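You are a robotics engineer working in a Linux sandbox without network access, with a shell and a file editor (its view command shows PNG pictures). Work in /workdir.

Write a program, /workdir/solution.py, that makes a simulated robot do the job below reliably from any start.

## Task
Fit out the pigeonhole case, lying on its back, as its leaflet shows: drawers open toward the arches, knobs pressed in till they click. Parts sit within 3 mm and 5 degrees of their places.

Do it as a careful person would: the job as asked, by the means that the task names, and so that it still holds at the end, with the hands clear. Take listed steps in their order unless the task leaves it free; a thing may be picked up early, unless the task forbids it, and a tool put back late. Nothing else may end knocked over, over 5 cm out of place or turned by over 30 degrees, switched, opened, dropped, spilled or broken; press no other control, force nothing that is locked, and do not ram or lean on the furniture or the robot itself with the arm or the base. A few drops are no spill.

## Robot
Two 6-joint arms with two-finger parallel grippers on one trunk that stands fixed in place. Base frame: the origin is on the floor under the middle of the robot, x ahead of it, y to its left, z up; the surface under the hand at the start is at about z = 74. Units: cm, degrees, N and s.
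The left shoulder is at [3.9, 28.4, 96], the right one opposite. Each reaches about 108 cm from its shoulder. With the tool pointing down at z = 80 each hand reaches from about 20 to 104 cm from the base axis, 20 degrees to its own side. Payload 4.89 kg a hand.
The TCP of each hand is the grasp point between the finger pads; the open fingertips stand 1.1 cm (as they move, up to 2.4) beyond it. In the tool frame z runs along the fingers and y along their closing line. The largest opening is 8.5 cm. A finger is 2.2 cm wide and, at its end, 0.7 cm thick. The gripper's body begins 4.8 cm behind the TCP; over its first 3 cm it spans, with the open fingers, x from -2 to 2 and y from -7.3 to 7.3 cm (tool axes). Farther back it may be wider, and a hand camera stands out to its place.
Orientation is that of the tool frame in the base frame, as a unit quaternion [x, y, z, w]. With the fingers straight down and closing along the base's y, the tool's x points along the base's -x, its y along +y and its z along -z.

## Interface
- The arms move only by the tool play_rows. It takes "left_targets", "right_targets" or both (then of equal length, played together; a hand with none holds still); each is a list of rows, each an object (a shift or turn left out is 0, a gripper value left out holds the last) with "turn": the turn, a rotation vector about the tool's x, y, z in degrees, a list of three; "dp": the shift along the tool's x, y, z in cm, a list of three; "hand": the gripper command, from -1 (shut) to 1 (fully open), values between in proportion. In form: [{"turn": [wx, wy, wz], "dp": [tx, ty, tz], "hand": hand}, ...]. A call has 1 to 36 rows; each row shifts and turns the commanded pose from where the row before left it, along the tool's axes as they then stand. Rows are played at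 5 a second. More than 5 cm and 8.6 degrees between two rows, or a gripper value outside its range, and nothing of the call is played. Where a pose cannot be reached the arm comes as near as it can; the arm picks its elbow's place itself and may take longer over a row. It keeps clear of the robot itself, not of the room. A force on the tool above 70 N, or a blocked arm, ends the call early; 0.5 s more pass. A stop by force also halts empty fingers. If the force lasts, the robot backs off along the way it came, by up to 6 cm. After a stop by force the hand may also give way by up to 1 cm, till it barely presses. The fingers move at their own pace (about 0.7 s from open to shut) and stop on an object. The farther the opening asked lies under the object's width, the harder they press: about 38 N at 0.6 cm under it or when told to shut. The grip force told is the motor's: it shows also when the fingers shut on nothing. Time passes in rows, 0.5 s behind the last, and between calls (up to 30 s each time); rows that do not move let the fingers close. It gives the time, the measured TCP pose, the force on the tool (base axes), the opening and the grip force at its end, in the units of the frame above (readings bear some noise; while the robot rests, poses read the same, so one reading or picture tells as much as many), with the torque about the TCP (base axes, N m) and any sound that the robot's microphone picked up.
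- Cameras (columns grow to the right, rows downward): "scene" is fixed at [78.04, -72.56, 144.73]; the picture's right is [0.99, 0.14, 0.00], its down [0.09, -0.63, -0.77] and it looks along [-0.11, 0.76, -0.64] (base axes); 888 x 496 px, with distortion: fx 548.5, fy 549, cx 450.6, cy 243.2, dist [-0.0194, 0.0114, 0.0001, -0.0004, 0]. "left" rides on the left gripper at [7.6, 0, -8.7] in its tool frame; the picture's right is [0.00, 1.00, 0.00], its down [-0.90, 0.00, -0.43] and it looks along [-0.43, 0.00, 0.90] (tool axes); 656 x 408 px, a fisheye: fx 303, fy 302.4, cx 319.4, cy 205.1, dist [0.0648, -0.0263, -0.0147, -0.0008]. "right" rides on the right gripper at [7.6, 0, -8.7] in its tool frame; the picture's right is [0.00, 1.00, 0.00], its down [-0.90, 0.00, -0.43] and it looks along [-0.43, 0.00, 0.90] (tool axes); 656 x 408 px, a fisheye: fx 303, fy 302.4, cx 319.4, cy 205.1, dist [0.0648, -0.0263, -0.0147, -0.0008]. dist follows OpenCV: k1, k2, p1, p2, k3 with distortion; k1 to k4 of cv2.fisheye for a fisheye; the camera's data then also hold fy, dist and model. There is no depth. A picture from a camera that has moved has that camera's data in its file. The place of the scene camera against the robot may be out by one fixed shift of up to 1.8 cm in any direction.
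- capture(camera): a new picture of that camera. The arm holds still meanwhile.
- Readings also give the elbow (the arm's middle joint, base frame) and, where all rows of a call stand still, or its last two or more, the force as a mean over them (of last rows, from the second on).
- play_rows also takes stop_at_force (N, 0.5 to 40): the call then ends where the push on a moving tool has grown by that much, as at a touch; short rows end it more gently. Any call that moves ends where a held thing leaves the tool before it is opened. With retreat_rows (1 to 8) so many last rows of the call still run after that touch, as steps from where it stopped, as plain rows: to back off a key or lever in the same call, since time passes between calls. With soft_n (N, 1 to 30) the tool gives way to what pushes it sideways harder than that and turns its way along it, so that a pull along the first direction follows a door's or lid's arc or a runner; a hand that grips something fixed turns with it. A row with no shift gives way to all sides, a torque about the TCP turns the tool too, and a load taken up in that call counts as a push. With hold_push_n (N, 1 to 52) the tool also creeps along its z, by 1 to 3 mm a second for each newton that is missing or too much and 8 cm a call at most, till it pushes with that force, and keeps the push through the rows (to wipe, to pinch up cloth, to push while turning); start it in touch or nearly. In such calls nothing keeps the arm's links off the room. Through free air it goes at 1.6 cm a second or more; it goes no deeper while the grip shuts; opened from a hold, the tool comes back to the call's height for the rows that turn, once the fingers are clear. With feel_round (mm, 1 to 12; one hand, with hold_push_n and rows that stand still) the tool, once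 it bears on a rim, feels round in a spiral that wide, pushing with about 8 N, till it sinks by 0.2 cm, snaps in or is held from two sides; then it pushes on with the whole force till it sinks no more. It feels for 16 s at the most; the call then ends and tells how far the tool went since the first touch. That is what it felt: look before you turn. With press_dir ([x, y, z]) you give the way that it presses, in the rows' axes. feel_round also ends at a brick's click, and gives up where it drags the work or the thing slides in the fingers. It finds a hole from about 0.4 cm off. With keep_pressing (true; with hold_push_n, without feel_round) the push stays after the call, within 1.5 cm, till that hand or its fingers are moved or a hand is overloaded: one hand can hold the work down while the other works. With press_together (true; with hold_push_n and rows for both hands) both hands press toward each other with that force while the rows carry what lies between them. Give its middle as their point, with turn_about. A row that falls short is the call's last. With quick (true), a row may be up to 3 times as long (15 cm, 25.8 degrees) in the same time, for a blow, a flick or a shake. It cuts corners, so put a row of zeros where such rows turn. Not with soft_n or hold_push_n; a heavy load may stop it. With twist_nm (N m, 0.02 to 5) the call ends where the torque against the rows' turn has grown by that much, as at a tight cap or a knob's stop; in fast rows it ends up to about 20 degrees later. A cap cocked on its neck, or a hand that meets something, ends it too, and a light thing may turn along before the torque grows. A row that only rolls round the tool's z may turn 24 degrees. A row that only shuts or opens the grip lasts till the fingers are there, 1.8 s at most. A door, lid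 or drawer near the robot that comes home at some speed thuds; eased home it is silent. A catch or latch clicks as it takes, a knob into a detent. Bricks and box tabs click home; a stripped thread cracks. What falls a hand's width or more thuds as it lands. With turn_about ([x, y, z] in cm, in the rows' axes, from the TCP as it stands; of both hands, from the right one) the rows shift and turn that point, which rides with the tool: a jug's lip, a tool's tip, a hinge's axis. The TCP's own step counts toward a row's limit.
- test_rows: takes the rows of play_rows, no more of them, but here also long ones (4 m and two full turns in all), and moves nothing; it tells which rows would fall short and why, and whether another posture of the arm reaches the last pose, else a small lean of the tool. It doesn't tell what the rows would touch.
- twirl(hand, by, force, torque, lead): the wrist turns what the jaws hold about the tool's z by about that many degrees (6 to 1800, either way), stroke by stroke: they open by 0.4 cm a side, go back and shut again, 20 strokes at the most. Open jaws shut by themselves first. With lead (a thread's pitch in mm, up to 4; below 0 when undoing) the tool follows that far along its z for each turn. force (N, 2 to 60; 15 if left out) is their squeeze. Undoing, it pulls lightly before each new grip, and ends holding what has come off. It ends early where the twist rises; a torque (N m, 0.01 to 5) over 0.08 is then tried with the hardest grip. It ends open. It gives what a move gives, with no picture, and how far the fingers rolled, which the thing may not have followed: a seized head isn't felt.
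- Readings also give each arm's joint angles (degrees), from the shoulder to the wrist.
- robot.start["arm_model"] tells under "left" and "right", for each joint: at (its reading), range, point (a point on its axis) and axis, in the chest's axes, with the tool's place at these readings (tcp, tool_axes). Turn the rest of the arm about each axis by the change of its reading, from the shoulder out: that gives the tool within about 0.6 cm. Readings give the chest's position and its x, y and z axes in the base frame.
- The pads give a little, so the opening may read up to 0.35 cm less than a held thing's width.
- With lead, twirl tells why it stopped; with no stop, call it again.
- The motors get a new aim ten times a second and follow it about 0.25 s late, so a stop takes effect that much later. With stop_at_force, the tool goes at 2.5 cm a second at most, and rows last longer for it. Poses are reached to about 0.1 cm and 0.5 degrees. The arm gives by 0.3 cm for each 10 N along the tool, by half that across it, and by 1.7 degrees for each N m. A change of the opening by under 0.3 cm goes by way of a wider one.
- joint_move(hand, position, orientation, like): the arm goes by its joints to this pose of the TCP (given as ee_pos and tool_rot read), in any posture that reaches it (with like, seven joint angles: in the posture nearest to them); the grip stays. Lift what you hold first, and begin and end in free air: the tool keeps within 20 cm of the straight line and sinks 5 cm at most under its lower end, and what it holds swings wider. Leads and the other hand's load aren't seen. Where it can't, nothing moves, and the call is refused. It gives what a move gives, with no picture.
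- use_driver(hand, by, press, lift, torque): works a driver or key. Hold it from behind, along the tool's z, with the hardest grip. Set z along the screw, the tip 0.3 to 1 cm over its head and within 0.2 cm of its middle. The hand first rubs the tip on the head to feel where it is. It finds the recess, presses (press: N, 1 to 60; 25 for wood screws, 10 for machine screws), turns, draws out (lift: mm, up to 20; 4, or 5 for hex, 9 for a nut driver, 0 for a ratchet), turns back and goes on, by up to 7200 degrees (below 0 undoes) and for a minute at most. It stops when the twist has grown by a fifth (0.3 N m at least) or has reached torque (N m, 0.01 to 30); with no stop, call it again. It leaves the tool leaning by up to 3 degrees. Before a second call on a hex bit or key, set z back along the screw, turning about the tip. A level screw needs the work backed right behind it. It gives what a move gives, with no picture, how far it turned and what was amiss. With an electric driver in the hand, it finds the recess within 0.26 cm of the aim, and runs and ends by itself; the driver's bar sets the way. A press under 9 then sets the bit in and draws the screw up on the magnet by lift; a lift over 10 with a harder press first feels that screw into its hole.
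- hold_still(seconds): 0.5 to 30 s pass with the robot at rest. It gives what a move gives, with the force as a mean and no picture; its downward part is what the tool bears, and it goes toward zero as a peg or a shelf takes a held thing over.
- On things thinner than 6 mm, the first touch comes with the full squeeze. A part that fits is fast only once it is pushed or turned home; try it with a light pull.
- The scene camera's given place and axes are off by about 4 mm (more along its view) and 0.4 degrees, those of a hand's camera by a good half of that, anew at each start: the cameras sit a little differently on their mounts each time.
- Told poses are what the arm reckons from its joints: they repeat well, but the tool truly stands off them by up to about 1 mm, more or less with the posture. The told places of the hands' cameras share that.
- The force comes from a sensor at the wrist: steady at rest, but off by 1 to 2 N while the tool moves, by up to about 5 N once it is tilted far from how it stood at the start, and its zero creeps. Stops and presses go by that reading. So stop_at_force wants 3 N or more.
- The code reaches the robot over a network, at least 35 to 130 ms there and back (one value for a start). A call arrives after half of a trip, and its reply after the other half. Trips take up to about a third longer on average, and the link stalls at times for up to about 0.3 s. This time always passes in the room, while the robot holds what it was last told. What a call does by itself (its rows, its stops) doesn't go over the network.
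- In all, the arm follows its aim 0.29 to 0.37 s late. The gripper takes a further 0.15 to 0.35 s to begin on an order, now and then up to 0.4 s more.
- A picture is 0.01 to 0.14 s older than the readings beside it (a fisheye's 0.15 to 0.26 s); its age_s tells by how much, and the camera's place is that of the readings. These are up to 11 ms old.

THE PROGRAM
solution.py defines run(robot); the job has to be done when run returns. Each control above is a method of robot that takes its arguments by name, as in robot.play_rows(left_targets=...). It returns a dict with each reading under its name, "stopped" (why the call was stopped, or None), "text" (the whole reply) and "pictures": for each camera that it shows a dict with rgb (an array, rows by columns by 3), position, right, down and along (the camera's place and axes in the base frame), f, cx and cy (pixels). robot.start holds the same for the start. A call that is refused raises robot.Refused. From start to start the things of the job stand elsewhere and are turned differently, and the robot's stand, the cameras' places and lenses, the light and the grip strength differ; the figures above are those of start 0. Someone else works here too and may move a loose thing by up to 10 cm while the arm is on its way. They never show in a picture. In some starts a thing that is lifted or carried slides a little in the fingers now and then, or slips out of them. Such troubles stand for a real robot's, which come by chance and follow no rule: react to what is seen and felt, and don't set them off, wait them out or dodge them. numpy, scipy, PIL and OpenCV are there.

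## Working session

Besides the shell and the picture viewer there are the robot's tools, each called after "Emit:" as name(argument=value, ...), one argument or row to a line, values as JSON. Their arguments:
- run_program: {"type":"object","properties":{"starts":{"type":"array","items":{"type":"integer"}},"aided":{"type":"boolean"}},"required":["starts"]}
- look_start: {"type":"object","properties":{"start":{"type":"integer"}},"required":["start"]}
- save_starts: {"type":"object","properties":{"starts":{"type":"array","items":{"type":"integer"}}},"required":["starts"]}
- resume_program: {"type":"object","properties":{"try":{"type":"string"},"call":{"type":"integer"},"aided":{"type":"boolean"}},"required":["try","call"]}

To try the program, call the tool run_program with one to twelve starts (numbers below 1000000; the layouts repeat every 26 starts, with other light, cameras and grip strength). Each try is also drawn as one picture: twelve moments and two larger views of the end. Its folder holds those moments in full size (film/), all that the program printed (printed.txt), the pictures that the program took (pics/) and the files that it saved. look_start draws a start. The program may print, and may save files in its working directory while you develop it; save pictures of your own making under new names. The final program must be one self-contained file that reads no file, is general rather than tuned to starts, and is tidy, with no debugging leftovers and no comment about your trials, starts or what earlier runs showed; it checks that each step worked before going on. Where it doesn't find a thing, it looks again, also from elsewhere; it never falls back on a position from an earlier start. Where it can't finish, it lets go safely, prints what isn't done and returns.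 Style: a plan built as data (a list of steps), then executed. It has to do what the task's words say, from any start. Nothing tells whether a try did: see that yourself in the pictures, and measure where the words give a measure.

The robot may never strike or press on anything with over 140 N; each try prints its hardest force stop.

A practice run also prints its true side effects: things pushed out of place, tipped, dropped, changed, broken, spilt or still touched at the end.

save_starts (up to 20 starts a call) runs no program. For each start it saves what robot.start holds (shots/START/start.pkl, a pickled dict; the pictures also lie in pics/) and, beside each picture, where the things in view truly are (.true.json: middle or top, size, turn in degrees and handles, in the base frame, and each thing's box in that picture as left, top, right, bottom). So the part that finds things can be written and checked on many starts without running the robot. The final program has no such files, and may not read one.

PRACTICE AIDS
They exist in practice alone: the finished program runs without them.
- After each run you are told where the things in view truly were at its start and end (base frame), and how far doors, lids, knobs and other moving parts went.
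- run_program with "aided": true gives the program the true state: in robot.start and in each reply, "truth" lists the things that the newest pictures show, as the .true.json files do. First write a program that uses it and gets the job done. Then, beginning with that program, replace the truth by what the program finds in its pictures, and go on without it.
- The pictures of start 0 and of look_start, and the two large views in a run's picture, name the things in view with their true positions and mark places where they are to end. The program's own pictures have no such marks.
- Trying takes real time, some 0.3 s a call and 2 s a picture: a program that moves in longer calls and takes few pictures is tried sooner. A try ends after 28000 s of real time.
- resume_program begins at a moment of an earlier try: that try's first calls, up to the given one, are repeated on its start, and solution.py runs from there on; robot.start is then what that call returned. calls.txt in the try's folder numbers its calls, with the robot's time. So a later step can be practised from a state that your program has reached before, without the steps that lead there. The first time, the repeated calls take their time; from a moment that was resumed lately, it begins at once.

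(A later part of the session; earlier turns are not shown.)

Emit:
run_program(
  starts=[106,107,108,109,110,111,112,113,114,115,116,117],
  aided=false,
)

```text
start 106: the program ran to its end; ended at 2035 s after 1139 calls; force stops 0; side effects: none; picture: runs/037_start106/film.png
truly, at the start (base frame, cm): pigeonhole case middle [68.4, 23.5, 79.2], turned -45.0 degrees; grooved divider middle [45.5, 47.6, 78.6], turned -45.0 degrees; grooved divider middle [48.9, 44.2, 78.6], turned -45.0 degrees; grooved divider middle [52.3, 40.8, 78.6], turned -45.0 degrees; shelf slat middle [83.2, 1.2, 78.6], turned -45.0 degrees; stamp drawer middle [37.3, 36.4, 78.2], turned 73.0 degrees; arched valance middle [58.5, 3.5, 74.4], turned -4.0 degrees; shelf slat middle [86.3, 4.3, 78.6], turned -45.0 degrees; stamp drawer middle [35.0, 26.7, 78.2], turned -37.0 degrees; arched valance middle [68.8, -5.2, 74.4], turned -46.0 degrees; shelf slat middle [89.4, 7.4, 78.6], turned -45.0 degrees; stamp drawer middle [44.1, 29.2, 78.2], turned 122.0 degrees; arched valance middle [64.1, 7.8, 74.4], turned -37.0 degrees; shelf slat middle [92.6, 10.5, 78.6], turned -45.0 degrees; stamp drawer middle [47.4, 17.3, 78.2], turned 7.0 degrees; arched valance middle [73.1, 0.2, 74.4], turned -42.0 degrees
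truly, at the end (base frame, cm): pigeonhole case middle [68.4, 23.5, 79.2], turned -45.0 degrees; grooved divider middle [62.5, 29.2, 79.0], turned -45.0 degrees; grooved divider middle [68.3, 23.4, 79.0], turned -45.0 degrees; grooved divider middle [74.1, 17.6, 79.0], turned -45.0 degrees; shelf slat middle [57.7, 30.2, 79.0], turned -44.0 degrees; stamp drawer middle [73.5, 11.1, 79.0], turned -45.0 degrees; arched valance middle [58.5, 3.5, 74.4], turned -4.0 degrees; shelf slat middle [63.6, 24.4, 79.0], turned -45.0 degrees; stamp drawer middle [61.8, 22.7, 79.0], turned -45.0 degrees; arched valance middle [68.8, -5.2, 74.4], turned -46.0 degrees; shelf slat middle [69.4, 18.6, 79.0], turned -45.0 degrees; stamp drawer middle [56.0, 28.5, 79.0], turned -45.0 degrees; arched valance middle [64.1, 7.8, 74.4], turned -37.0 degrees; shelf slat middle [75.1, 12.8, 79.0], turned -45.0 degrees; stamp drawer middle [67.6, 16.9, 79.0], turned -45.0 degrees; arched valance middle [73.1, 0.2, 74.4], turned -42.0 degrees
Stopped: no knob can be taken to its place.  Not fitted: 1 x knob, 4 x valance, 1 x cornice

start 107: the program ran to its end; ended at 1911 s after 1233 calls; force stops 0; side effects: none; picture: runs/037_start107/film.png
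truly, at the start (base frame, cm): pigeonhole case middle [67.9, 9.7, 79.2], turned -54.0 degrees; grooved divider middle [41.9, 29.9, 78.6], turned -45.0 degrees; grooved divider middle [45.3, 26.5, 78.6], turned -45.0 degrees; grooved divider middle [48.7, 23.1, 78.6], turned -45.0 degrees; shelf slat middle [79.7, -16.5, 78.6], turned -45.0 degrees; stamp drawer middle [29.3, 17.8, 78.2], turned -94.0 degrees; arched valance middle [54.8, -2.6, 74.4], turned 132.0 degrees; shelf slat middle [82.8, -13.4, 78.6], turned -45.0 degrees; stamp drawer middle [36.2, 11.3, 78.2], turned -123.0 degrees; arched valance middle [63.8, -23.3, 74.4], turned -126.0 degrees; shelf slat middle [85.9, -10.3, 78.6], turned -45.0 degrees; stamp drawer middle [45.8, 0.6, 78.2], turned 33.0 degrees; arched valance middle [61.0, -9.8, 74.4], turned -46.0 degrees; shelf slat middle [89.0, -7.1, 78.6], turned -45.0 degrees; stamp drawer middle [50.6, -10.5, 78.2], turned -13.0 degrees; arched valance middle [69.7, -18.7, 74.4], turned -54.0 degrees
truly, at the end (base frame, cm): pigeonhole case middle [67.9, 9.7, 79.2], turned -54.0 degrees; grooved divider middle [62.9, 16.3, 79.0], turned -54.0 degrees; grooved divider middle [67.8, 9.6, 79.0], turned -54.0 degrees; grooved divider middle [72.5, 3.0, 79.0], turned -54.0 degrees; shelf slat middle [58.4, 18.1, 79.0], turned -54.0 degrees; stamp drawer middle [66.1, 3.4, 79.0], turned -54.0 degrees; arched valance middle [65.2, 22.9, 82.8], turned -54.0 degrees; shelf slat middle [63.2, 11.4, 79.0], turned -55.0 degrees; stamp drawer middle [61.2, 10.0, 79.0], turned -54.0 degrees; arched valance middle [74.7, 9.6, 82.8], turned -54.0 degrees; shelf slat middle [68.0, 4.8, 79.0], turned -54.0 degrees; stamp drawer middle [56.4, 16.7,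 79.0], turned -53.0 degrees; arched valance middle [73.1, 8.5, 76.1], turned -99.0 degrees; shelf slat middle [72.7, -1.9, 79.0], turned -55.0 degrees; stamp drawer middle [70.8, -3.4, 79.0], turned -55.0 degrees; arched valance middle [69.9, 16.2, 82.8], turned -54.0 degrees
Stopped: no valance was found.  Not fitted: 1 x valance, 1 x cornice

start 108: the program ran to its end; ended at 2289 s after 1305 calls; force stops 0; side effects: none; picture: runs/037_start108/film.png
truly, at the start (base frame, cm): pigeonhole case middle [74.6, 12.0, 79.2], turned 154.0 degrees; grooved divider middle [49.0, 29.9, 78.6], turned -45.0 degrees; grooved divider middle [52.4, 26.5, 78.6], turned -45.0 degrees; grooved divider middle [55.8, 23.1, 78.6], turned -45.0 degrees; shelf slat middle [86.8, -16.5, 78.6], turned -45.0 degrees; stamp drawer middle [38.5, 9.9, 78.2], turned -53.0 degrees; arched valance middle [63.5, -14.3, 74.4], turned -17.0 degrees; shelf slat middle [89.9, -13.4, 78.6], turned -45.0 degrees; stamp drawer middle [39.3, 18.1, 78.2], turned 140.0 degrees; arched valance middle [70.6, -22.0, 74.4], turned -28.0 degrees; shelf slat middle [93.0, -10.3, 78.6], turned -45.0 degrees; stamp drawer middle [54.1, -8.4, 78.2], turned 110.0 degrees; arched valance middle [47.7, 6.6, 74.4], turned 42.0 degrees; shelf slat middle [96.1, -7.1, 78.6], turned -45.0 degrees; stamp drawer middle [59.0, -0.8, 78.2], turned 6.0 degrees; arched valance middle [76.4, -17.3, 74.4], turned -28.0 degrees
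truly, at the end (base frame, cm): pigeonhole case middle [74.6, 12.0, 79.2], turned 154.0 degrees; grooved divider middle [67.3, 15.8, 79.0], turned 154.0 degrees; grooved divider middle [82.1, 8.6, 79.0], turned 154.0 degrees; grooved divider middle [74.7, 12.2, 79.0], turned 154.0 degrees; shelf slat middle [64.8, 20.0, 79.0], turned 154.0 degrees; stamp drawer middle [80.6, 14.8, 79.0], turned 154.0 degrees; arched valance middle [61.2, 12.5, 82.8], turned 155.0 degrees; shelf slat middle [72.2, 16.4, 79.0], turned -26.0 degrees; stamp drawer middle [65.8, 22.0, 79.0], turned 154.0 degrees; arched valance middle [75.9, 5.3, 82.8], turned 154.0 degrees; shelf slat middle [79.5, 12.8, 79.0], turned -26.0 degrees; stamp drawer middle [87.9, 11.3, 79.0], turned 154.0 degrees; arched valance middle [68.5, 8.9, 82.8], turned 154.0 degrees; shelf slat middle [87.0, 9.2, 79.0], turned -26.0 degrees; stamp drawer middle [73.2, 18.5, 79.0], turned 154.0 degrees; arched valance middle [83.3, 1.6, 82.8], turned 154.0 degrees

start 109: the program ran to its end; ended at 1918 s after 1156 calls; force stops 0; side effects: none; picture: runs/037_start109/film.png
truly, at the start (base frame, cm): pigeonhole case middle [63.9, 5.6, 79.2], turned -46.0 degrees; grooved divider middle [41.9, 29.9, 78.6], turned -45.0 degrees; grooved divider middle [45.3, 26.5, 78.6], turned -45.0 degrees; grooved divider middle [48.7, 23.1, 78.6], turned -45.0 degrees; shelf slat middle [79.7, -16.5, 78.6], turned -45.0 degrees; stamp drawer middle [44.8, -2.4, 78.2], turned 128.0 degrees; arched valance middle [77.0, 13.4, 74.4], turned -55.0 degrees; shelf slat middle [82.8, -13.4, 78.6], turned -45.0 degrees; stamp drawer middle [27.8, 17.7, 78.2], turned 87.0 degrees; arched valance middle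 [93.5, 0.5, 74.4], turned 150.0 degrees; shelf slat middle [85.9, -10.3, 78.6], turned -45.0 degrees; stamp drawer middle [38.2, 8.7, 78.2], turned -145.0 degrees; arched valance middle [69.0, 24.1, 74.4], turned 106.0 degrees; shelf slat middle [89.0, -7.1, 78.6], turned -45.0 degrees; stamp drawer middle [53.5, -8.6, 78.2], turned -49.0 degrees; arched valance middle [65.7, -14.9, 74.4], turned -36.0 degrees
truly, at the end (base frame, cm): pigeonhole case middle [63.9, 5.6, 79.2], turned -46.0 degrees; grooved divider middle [58.2, 11.4, 79.0], turned -46.0 degrees; grooved divider middle [63.8, 5.5, 79.0], turned -46.0 degrees; grooved divider middle [69.4, -0.5, 79.0], turned -46.0 degrees; shelf slat middle [53.4, 12.5, 79.0], turned -46.0 degrees; stamp drawer middle [57.3, 5.0, 79.0], turned -46.0 degrees; arched valance middle [76.4, 0.5, 82.8], turned -46.0 degrees; shelf slat middle [59.1, 6.6, 79.0], turned -46.0 degrees; stamp drawer middle [68.6, -7.0, 79.0], turned -46.0 degrees; arched valance middle [65.1, 12.3, 82.8], turned -47.0 degrees; shelf slat middle [64.7, 0.6, 79.0], turned -47.0 degrees; stamp drawer middle [51.6, 10.8, 79.0], turned -46.0 degrees; arched valance middle [59.4, 18.3, 82.8], turned -46.0 degrees; shelf slat middle [70.3, -5.3, 79.0], turned -46.0 degrees; stamp drawer middle [63.0, -0.9, 79.0], turned -46.0 degrees; arched valance middle [70.6, 6.3, 82.8], turned -47.0 degrees

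start 110: the program ran to its end; ended at 2838 s after 1785 calls; force stops 0; side effects: none; picture: runs/037_start110/film.png
truly, at the start (base frame, cm): pigeonhole case middle [60.0, -51.8, 79.2], turned -90.0 degrees; grooved divider middle [60.8, -18.5, 78.6], turned -90.0 degrees; grooved divider middle [60.8, -23.3, 78.6], turned -90.0 degrees; grooved divider middle [60.8, -28.1, 78.6], turned -90.0 degrees; shelf slat middle [54.7, -78.0, 78.6], turned -90.0 degrees; stamp drawer middle [42.7, -32.9, 78.2], turned 44.0 degrees; arched valance middle [43.1, -63.0, 74.4], turned -27.0 degrees; shelf slat middle [59.1, -78.0, 78.6], turned -90.0 degrees; stamp drawer middle [41.1, -19.9, 78.2], turned -147.0 degrees; arched valance middle [43.5, -74.9, 74.4], turned 17.0 degrees; shelf slat middle [63.5, -78.0, 78.6], turned -90.0 degrees; stamp drawer middle [76.6, -33.5, 78.2], turned 99.0 degrees; arched valance middle [42.2, -53.1, 74.4], turned 4.0 degrees; shelf slat middle [67.9, -78.0, 78.6], turned -90.0 degrees; stamp drawer middle [44.1, -42.9, 78.2], turned 165.0 degrees; arched valance middle [53.2, -91.4, 74.4], turned 139.0 degrees
truly, at the end (base frame, cm): pigeonhole case middle [60.0, -51.8, 79.2], turned -90.0 degrees; grooved divider middle [59.8, -43.6, 79.0], turned -90.0 degrees; grooved divider middle [59.8, -51.8, 79.0], turned -90.0 degrees; grooved divider middle [59.9, -60.0, 79.0], turned -90.0 degrees; shelf slat middle [57.2, -39.4, 79.0], turned -90.0 degrees; stamp drawer middle [54.8, -39.5, 79.0], turned -90.0 degrees; arched valance middle [65.5, -55.9, 82.8], turned -90.0 degrees; shelf slat middle [57.1, -47.7, 79.0], turned -91.0 degrees; stamp drawer middle [54.9, -64.0, 79.0], turned -90.0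 degrees; arched valance middle [65.5, -64.1, 82.8], turned -90.0 degrees; shelf slat middle [57.1, -55.9, 79.0], turned -89.0 degrees; stamp drawer middle [54.8, -47.7, 79.0], turned -90.0 degrees; arched valance middle [65.4, -47.7, 82.8], turned -91.0 degrees; shelf slat middle [57.2, -64.1, 79.0], turned -90.0 degrees; stamp drawer middle [54.8, -55.8, 79.0], turned -90.0 degrees; arched valance middle [65.5, -39.5, 82.8], turned -90.0 degrees

start 111: the program ran to its end; ended at 1862 s after 1193 calls; force stops 0; side effects: none; picture: runs/037_start111/film.png
truly, at the start (base frame, cm): pigeonhole case middle [50.0, -36.8, 79.2], turned -90.0 degrees; grooved divider middle [50.8, -3.5, 78.6], turned -90.0 degrees; grooved divider middle [50.8, -8.3, 78.6], turned -90.0 degrees; grooved divider middle [50.8, -13.1, 78.6], turned -90.0 degrees; shelf slat middle [44.7, -63.0, 78.6], turned -90.0 degrees; stamp drawer middle [30.9, -3.6, 78.2], turned -108.0 degrees; arched valance middle [30.4, -41.6, 74.4], turned 103.0 degrees; shelf slat middle [49.1, -63.0, 78.6], turned -90.0 degrees; stamp drawer middle [62.3, -22.2, 78.2], turned 96.0 degrees; arched valance middle [29.0, -55.8, 74.4], turned -74.0 degrees; shelf slat middle [53.5, -63.0, 78.6], turned -90.0 degrees; stamp drawer middle [29.9, -24.2, 78.2], turned -44.0 degrees; arched valance middle [36.7, -43.6, 74.4], turned -88.0 degrees; shelf slat middle [57.9, -63.0, 78.6], turned -90.0 degrees; stamp drawer middle [36.0, -33.3, 78.2], turned -88.0 degrees; arched valance middle [38.6, -57.6, 74.4], turned 13.0 degrees
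truly, at the end (base frame, cm): pigeonhole case middle [50.0, -36.8, 79.2], turned -90.0 degrees; grooved divider middle [49.7, -28.6, 79.0], turned -90.0 degrees; grooved divider middle [49.8, -36.8, 79.0], turned -90.0 degrees; grooved divider middle [49.8, -45.0, 79.0], turned -90.0 degrees; shelf slat middle [47.1, -24.5, 79.0], turned -91.0 degrees; stamp drawer middle [44.9, -49.1, 79.0], turned -89.0 degrees; arched valance middle [55.4, -40.8, 82.8], turned -90.0 degrees; shelf slat middle [47.1, -32.7, 79.0], turned -89.0 degrees; stamp drawer middle [44.9, -40.9, 79.0], turned -91.0 degrees; arched valance middle [55.5, -49.1, 82.8], turned -90.0 degrees; shelf slat middle [47.2, -40.9, 79.0], turned -90.0 degrees; stamp drawer middle [44.8, -32.7, 79.0], turned -90.0 degrees; arched valance middle [55.4, -24.5, 82.8], turned -91.0 degrees; shelf slat middle [47.2, -49.0, 79.0], turned -90.0 degrees; stamp drawer middle [44.7, -24.5, 79.0], turned -89.0 degrees; arched valance middle [55.4, -32.7, 82.8], turned -90.0 degrees

start 112: the program ran to its end; ended at 1984 s after 1255 calls; force stops 0; side effects: none; picture: runs/037_start112/film.png
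truly, at the start (base frame, cm): pigeonhole case middle [69.0, 21.1, 79.2], turned 125.0 degrees; grooved divider middle [45.5, 40.5, 78.6], turned -45.0 degrees; grooved divider middle [48.9, 37.1, 78.6], turned -45.0 degrees; grooved divider middle [52.3, 33.7, 78.6], turned -45.0 degrees; shelf slat middle [83.2, -5.9, 78.6], turned -45.0 degrees; stamp drawer middle [32.9, 24.5, 78.2], turned 97.0 degrees; arched valance middle [48.6, 4.1, 74.4], turned 144.0 degrees; shelf slat middle [86.3, -2.8, 78.6], turned -45.0 degrees; stamp drawer middle [41.1, 17.3, 78.2], turned 40.0 degrees; arched valance middle [58.0, 6.4, 74.4], turned -140.0 degrees; shelf slat middle [89.4, 0.4, 78.6], turned -45.0 degrees; stamp drawer middle [51.9, 12.0, 78.2], turned -104.0 degrees; arched valance middle [63.2, -8.1, 74.4], turned 140.0 degrees; shelf slat middle [92.6, 3.5, 78.6], turned -45.0 degrees; stamp drawer middle [63.2, 1.4, 78.2], turned 141.0 degrees; arched valance middle [70.5, -5.6, 74.4], turned -43.0 degrees
truly, at the end (base frame, cm): pigeonhole case middle [69.0, 21.1, 79.2], turned 125.0 degrees; grooved divider middle [73.8, 14.5, 79.0], turned 125.0 degrees; grooved divider middle [69.2, 21.3, 79.0], turned 125.0 degrees; grooved divider middle [64.3, 27.9, 79.0], turned 125.0 degrees; shelf slat middle [69.0, 26.1, 79.0], turned 126.0 degrees; stamp drawer middle [70.9, 27.4, 79.0], turned 125.0 degrees; arched valance middle [62.1, 21.4, 82.8], turned 125.0 degrees; shelf slat middle [64.2, 32.8, 79.0], turned -56.0 degrees; stamp drawer middle [66.2, 34.2, 79.0], turned 125.0 degrees; arched valance middle [57.4, 28.0, 82.8], turned 125.0 degrees; shelf slat middle [78.4, 12.7, 79.0], turned -55.0 degrees; stamp drawer middle [80.3, 14.1, 79.0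], turned 125.0 degrees; arched valance middle [66.9, 14.6, 82.8], turned 125.0 degrees; shelf slat middle [73.7, 19.4, 79.0], turned -55.0 degrees; stamp drawer middle [75.6, 20.7, 79.0], turned 124.0 degrees; arched valance middle [71.6, 7.9, 82.8], turned 125.0 degrees

start 113: the program ran to its end; ended at 2573 s after 1425 calls; force stops 0; side effects: none; picture: runs/037_start113/film.png
truly, at the start (base frame, cm): pigeonhole case middle [68.4, 16.4, 79.2], turned -45.0 degrees; grooved divider middle [45.5, 40.5, 78.6], turned -45.0 degrees; grooved divider middle [48.9, 37.1, 78.6], turned -45.0 degrees; grooved divider middle [52.3, 33.7, 78.6], turned -45.0 degrees; shelf slat middle [83.2, -5.9, 78.6], turned -45.0 degrees; stamp drawer middle [29.4, 26.2, 78.2], turned -104.0 degrees; arched valance middle [39.5, 22.9, 74.4], turned 2.0 degrees; shelf slat middle [86.3, -2.8, 78.6], turned -45.0 degrees; stamp drawer middle [45.5, 15.4, 78.2], turned -40.0 degrees; arched valance middle [70.0, -11.7, 74.4], turned -33.0 degrees; shelf slat middle [89.4, 0.4, 78.6], turned -45.0 degrees; stamp drawer middle [50.9, 1.9, 78.2], turned -58.0 degrees; arched valance middle [64.5, -0.9, 74.4], turned -72.0 degrees; shelf slat middle [92.6, 3.5, 78.6], turned -45.0 degrees; stamp drawer middle [54.2, 11.3, 78.2], turned -42.0 degrees; arched valance middle [107.3, -10.6, 74.4], turned 129.0 degrees
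truly, at the end (base frame, cm): pigeonhole case middle [68.4, 16.4, 79.2], turned -45.0 degrees; grooved divider middle [62.5, 22.0, 79.0], turned -45.0 degrees; grooved divider middle [68.3, 16.3, 79.0], turned -45.0 degrees; grooved divider middle [74.0, 10.4, 79.0], turned -45.0 degrees; shelf slat middle [57.7, 23.1, 79.0], turned -45.0 degrees; stamp drawer middle [73.4, 4.0, 79.0], turned -45.0 degrees; arched valance middle [63.6, 29.0, 82.8], turned -45.0 degrees; shelf slat middle [63.5, 17.3, 79.0], turned -45.0 degrees; stamp drawer middle [61.9, 15.6, 79.0], turned -45.0 degrees; arched valance middle [81.0, 11.6, 82.8], turned -44.0 degrees; shelf slat middle [75.1, 5.6, 79.0], turned 136.0 degrees; stamp drawer middle [67.6, 9.8, 79.0], turned -45.0 degrees; arched valance middle [69.4, 23.2, 82.8], turned -45.0 degrees; shelf slat middle [69.3, 11.4, 79.0], turned 134.0 degrees; stamp drawer middle [56.2, 21.4, 79.0], turned -45.0 degrees; arched valance middle [75.1, 17.3, 82.8], turned -45.0 degrees

start 114: the program ran to its end; ended at 1751 s after 1157 calls; force stops 0; side effects: none; picture: runs/037_start114/film.png
truly, at the start (base frame, cm): pigeonhole case middle [50.0, -31.8, 79.2], turned -90.0 degrees; grooved divider middle [50.8, 1.5, 78.6], turned -90.0 degrees; grooved divider middle [50.8, -3.3, 78.6], turned -90.0 degrees; grooved divider middle [50.8, -8.1, 78.6], turned -90.0 degrees; shelf slat middle [44.7, -58.0, 78.6], turned -90.0 degrees; stamp drawer middle [33.9, -1.0, 78.2], turned -92.0 degrees; arched valance middle [29.2, -22.2, 74.4], turned 117.0 degrees; shelf slat middle [49.1, -58.0, 78.6], turned -90.0 degrees; stamp drawer middle [37.1, -14.8, 78.2], turned 75.0 degrees; arched valance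 middle [41.5, -73.8, 74.4], turned -18.0 degrees; shelf slat middle [53.5, -58.0, 78.6], turned -90.0 degrees; stamp drawer middle [27.6, -1.4, 78.2], turned 105.0 degrees; arched valance middle [35.9, -53.5, 74.4], turned 138.0 degrees; shelf slat middle [57.9, -58.0, 78.6], turned -90.0 degrees; stamp drawer middle [27.7, -11.2, 78.2], turned -110.0 degrees; arched valance middle [34.4, -39.4, 74.4], turned 121.0 degrees
truly, at the end (base frame, cm): pigeonhole case middle [50.0, -31.8, 79.2], turned -90.0 degrees; grooved divider middle [49.9, -23.6, 79.0], turned -90.0 degrees; grooved divider middle [49.8, -31.8, 79.0], turned -90.0 degrees; grooved divider middle [49.8, -40.0, 79.0], turned -90.0 degrees; shelf slat middle [47.2, -19.4, 79.0], turned -90.0 degrees; stamp drawer middle [44.8, -27.6, 79.0], turned -90.0 degrees; arched valance middle [55.5, -27.7, 82.8], turned -90.0 degrees; shelf slat middle [47.2, -27.7, 79.0], turned -90.0 degrees; stamp drawer middle [44.9, -19.5, 79.0], turned -90.0 degrees; arched valance middle [55.5, -44.1, 82.8], turned -89.0 degrees; shelf slat middle [47.2, -35.9, 79.0], turned -90.0 degrees; stamp drawer middle [44.7, -44.1, 79.0], turned -90.0 degrees; arched valance middle [55.4, -35.8, 82.8], turned -90.0 degrees; shelf slat middle [47.1, -44.1, 79.0], turned -90.0 degrees; stamp drawer middle [44.8, -35.8, 79.0], turned -90.0 degrees; arched valance middle [55.5, -19.5, 82.8], turned -90.0 degrees

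start 115: the program ran to its end; ended at 2100 s after 1231 calls; force stops 0; side effects: none; picture: runs/037_start115/film.png
truly, at the start (base frame, cm): pigeonhole case middle [72.7, 10.1, 79.2], turned -58.0 degrees; grooved divider middle [45.5, 26.4, 78.6], turned -45.0 degrees; grooved divider middle [48.9, 23.0, 78.6], turned -45.0 degrees; grooved divider middle [52.3, 19.6, 78.6], turned -45.0 degrees; shelf slat middle [83.2, -20.0, 78.6], turned -45.0 degrees; stamp drawer middle [30.3, 13.0, 78.2], turned 43.0 degrees; arched valance middle [62.2, -20.7, 74.4], turned -58.0 degrees; shelf slat middle [86.3, -16.9, 78.6], turned -45.0 degrees; stamp drawer middle [38.9, 11.3, 78.2], turned 22.0 degrees; arched valance middle [68.4, -28.4, 74.4], turned -24.0 degrees; shelf slat middle [89.4, -13.8, 78.6], turned -45.0 degrees; stamp drawer middle [44.3, 2.4, 78.2], turned -96.0 degrees; arched valance middle [57.7, -10.8, 74.4], turned -55.0 degrees; shelf slat middle [92.6, -10.7, 78.6], turned -45.0 degrees; stamp drawer middle [50.1, -5.0, 78.2], turned -162.0 degrees; arched valance middle [67.2, -17.3, 74.4], turned -37.0 degrees
truly, at the end (base frame, cm): pigeonhole case middle [72.7, 10.1, 79.2], turned -58.0 degrees; grooved divider middle [68.2, 17.1, 79.0], turned -58.0 degrees; grooved divider middle [72.5, 10.0, 79.0], turned -58.0 degrees; grooved divider middle [76.9, 3.1, 79.0], turned -58.0 degrees; shelf slat middle [63.8, 19.1, 79.0], turned -58.0 degrees; stamp drawer middle [74.7, -3.0, 79.0], turned -58.0 degrees; arched valance middle [79.5, 9.6, 82.8], turned -58.0 degrees; shelf slat middle [68.1, 12.1, 79.0], turned -59.0 degrees; stamp drawer middle [61.9, 18.0, 79.0], turned -58.0 degrees; arched valance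 middle [75.2, 16.5, 82.8], turned -58.0 degrees; shelf slat middle [72.4, 5.1, 79.0], turned -58.0 degrees; stamp drawer middle [70.5, 4.1, 79.0], turned -58.0 degrees; arched valance middle [70.8, 23.5, 82.8], turned -58.0 degrees; shelf slat middle [76.8, -1.8, 79.0], turned -58.0 degrees; stamp drawer middle [66.1, 10.8, 79.0], turned -58.0 degrees; arched valance middle [72.2, -8.6, 75.6], turned -51.0 degrees
Stopped: no valance was found.  Not fitted: 1 x valance, 1 x cornice

start 116: the program ran to its end; ended at 2236 s after 1279 calls; force stops 0; side effects: none; picture: runs/037_start116/film.png
truly, at the start (base frame, cm): pigeonhole case middle [68.4, 9.3, 79.2], turned -45.0 degrees; grooved divider middle [45.5, 33.4, 78.6], turned -45.0 degrees; grooved divider middle [48.9, 30.1, 78.6], turned -45.0 degrees; grooved divider middle [52.3, 26.7, 78.6], turned -45.0 degrees; shelf slat middle [83.2, -12.9, 78.6], turned -45.0 degrees; stamp drawer middle [38.3, 17.9, 78.2], turned 70.0 degrees; arched valance middle [71.6, -13.3, 74.4], turned -15.0 degrees; shelf slat middle [86.3, -9.8, 78.6], turned -45.0 degrees; stamp drawer middle [46.4, 11.5, 78.2], turned 110.0 degrees; arched valance middle [61.5, -16.8, 74.4], turned -40.0 degrees; shelf slat middle [89.4, -6.7, 78.6], turned -45.0 degrees; stamp drawer middle [53.1, -0.3, 78.2], turned -75.0 degrees; arched valance middle [61.4, -6.7, 74.4], turned -46.0 degrees; shelf slat middle [92.6, -3.6, 78.6], turned -45.0 degrees; stamp drawer middle [84.7, 16.3, 78.2], turned 150.0 degrees; arched valance middle [82.2, -19.5, 74.4], turned 135.0 degrees
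truly, at the end (base frame, cm): pigeonhole case middle [68.4, 9.3, 79.2], turned -45.0 degrees; grooved divider middle [62.5, 15.0, 79.0], turned -45.0 degrees; grooved divider middle [68.2, 9.2, 79.0], turned -45.0 degrees; grooved divider middle [74.1, 3.4, 79.0], turned -45.0 degrees; shelf slat middle [57.7, 16.0, 79.0], turned -44.0 degrees; stamp drawer middle [61.8, 8.6, 79.0], turned -45.0 degrees; arched valance middle [81.0, 4.5, 82.8], turned -44.0 degrees; shelf slat middle [63.5, 10.2, 79.0], turned -46.0 degrees; stamp drawer middle [56.0, 14.3, 79.0], turned -45.0 degrees; arched valance middle [75.1, 10.2, 82.8], turned -44.0 degrees; shelf slat middle [69.3, 4.4, 79.0], turned -45.0 degrees; stamp drawer middle [67.6, 2.7, 79.0], turned -45.0 degrees; arched valance middle [63.6, 21.9, 82.8], turned -45.0 degrees; shelf slat middle [75.1, -1.4, 79.0], turned -45.0 degrees; stamp drawer middle [73.4, -3.2, 79.0], turned -45.0 degrees; arched valance middle [69.3, 16.0, 82.8], turned -46.0 degrees

start 117: the program ran to its end; ended at 3795 s after 2366 calls; force stops 0; side effects: none; picture: runs/037_start117/film.png
truly, at the start (base frame, cm): pigeonhole case middle [55.0, -31.8, 79.2], turned -90.0 degrees; grooved divider middle [55.8, 1.5, 78.6], turned -90.0 degrees; grooved divider middle [55.8, -3.3, 78.6], turned -90.0 degrees; grooved divider middle [55.8, -8.1, 78.6], turned -90.0 degrees; shelf slat middle [49.7, -58.0, 78.6], turned -90.0 degrees; stamp drawer middle [39.4, -0.8, 78.2], turned 179.0 degrees; arched valance middle [33.8, -37.6, 74.4], turned 144.0 degrees; shelf slat middle [54.1, -58.0, 78.6], turned -90.0 degrees; stamp drawer middle [41.7, -9.6, 78.2], turned 166.0 degrees; arched valance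 middle [36.8, -52.7, 74.4], turned -93.0 degrees; shelf slat middle [58.5, -58.0, 78.6], turned -90.0 degrees; stamp drawer middle [70.8, -32.0, 78.2], turned -55.0 degrees; arched valance middle [41.1, -40.6, 74.4], turned -88.0 degrees; shelf slat middle [62.9, -58.0, 78.6], turned -90.0 degrees; stamp drawer middle [38.7, -25.6, 78.2], turned 147.0 degrees; arched valance middle [44.2, -52.2, 74.4], turned 12.0 degrees
truly, at the end (base frame, cm): pigeonhole case middle [54.8, -28.7, 79.2], turned -89.0 degrees; grooved divider middle [54.6, -28.7, 79.0], turned -89.0 degrees; grooved divider middle [54.5, -36.9, 79.0], turned -89.0 degrees; grooved divider middle [54.4, -20.5, 79.0], turned -90.0 degrees; shelf slat middle [51.8, -16.5, 79.0], turned -90.0 degrees; stamp drawer middle [49.4, -24.7, 79.0], turned -89.0 degrees; arched valance middle [60.0, -16.4, 82.8], turned -90.0 degrees; shelf slat middle [51.9, -24.7, 79.0], turned -89.0 degrees; stamp drawer middle [49.6, -16.4, 79.0], turned -90.0 degrees; arched valance middle [60.2, -32.8, 82.8], turned -90.0 degrees; shelf slat middle [51.9, -32.9, 79.0], turned -91.0 degrees; stamp drawer middle [49.6, -41.1, 79.0], turned -90.0 degrees; arched valance middle [60.2, -24.6, 82.8], turned -89.0 degrees; shelf slat middle [51.9, -41.1, 79.0], turned -89.0 degrees; stamp drawer middle [49.6, -32.9, 79.0], turned -89.0 degrees; arched valance middle [60.3, -41.0, 82.8], turned -89.0 degrees
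```

```bash
cd /workdir; export OMP_NUM_THREADS=1; cat dev/ends2.py; cat dev/ends.py; R=$(cd runs; ls -d 037_*); python dev/ends2.py $R; python dev/ends.py 3 0.75 $R; for r in $R; do echo $r $(cat runs/$r/printed.txt) $(grep -c -i 'left the' runs/$r/calls.txt) $(grep -c -i thud runs/$r/calls.txt); done; ls runs/037_start106; tail -5 runs/037_start106/calls.txt | cut -c1-300
```

```text
import cv2,glob,sys,numpy as np
o=[]
for r in sys.argv[1:]:
    im=cv2.imread(sorted(glob.glob(f'/workdir/runs/{r}/film/*'))[-1])
    h=cv2.cvtColor(im,cv2.COLOR_BGR2HSV);m=((h[...,0]>10)&(h[...,0]<25)&(h[...,1]>150)&(h[...,2]>130)).astype(np.float32)
    y,x=np.unravel_index(cv2.GaussianBlur(m,(0,0),25).argmax(),m.shape)
    c=cv2.warpAffine(im,np.float32([[2,0,180-2*x],[0,2,150-2*y]]),(360,300),flags=cv2.INTER_CUBIC)
    cv2.putText(c,r[4:],(4,14),0,.5,(0,255,255));o.append(c)
while len(o)%4:o.append(o[0]*0)
cv2.imwrite('/workdir/pics/b.png',np.vstack([np.hstack(o[k:k+4]) for k in range(0,len(o),4)]))
exec(open('/workdir/dev/fin.py').read().split("if __name__")[0])
ims=[];names=[]
for r in sys.argv[3:]:
    P=pics_of(r);ims.append(pic(P[-1][2])['rgb']);names.append(r[4:])
show(ims,int(sys.argv[1]),float(sys.argv[2]),names=names)
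037_start106 Stopped: no knob can be taken to its place. Not fitted: 1 x knob, 4 x valance, 1 x cornice 0 0
037_start107 Stopped: no valance was found. Not fitted: 1 x valance, 1 x cornice 0 0
037_start108 0 0
037_start109 0 0
037_start110 0 0
037_start111 0 0
037_start112 0 0
037_start113 0 0
037_start114 0 0
037_start115 Stopped: no valance was found. Not fitted: 1 x valance, 1 x cornice 0 0
037_start116 0 0
037_start117 0 0
calls.txt
film
film.png
pics
printed.txt
solution.py
1135 2001.0 s hold_still
1136 2001.0 s capture
1137 2031.9 s play_rows
1138 2034.0 s play_rows
1139 2034.9 s play_rows
```

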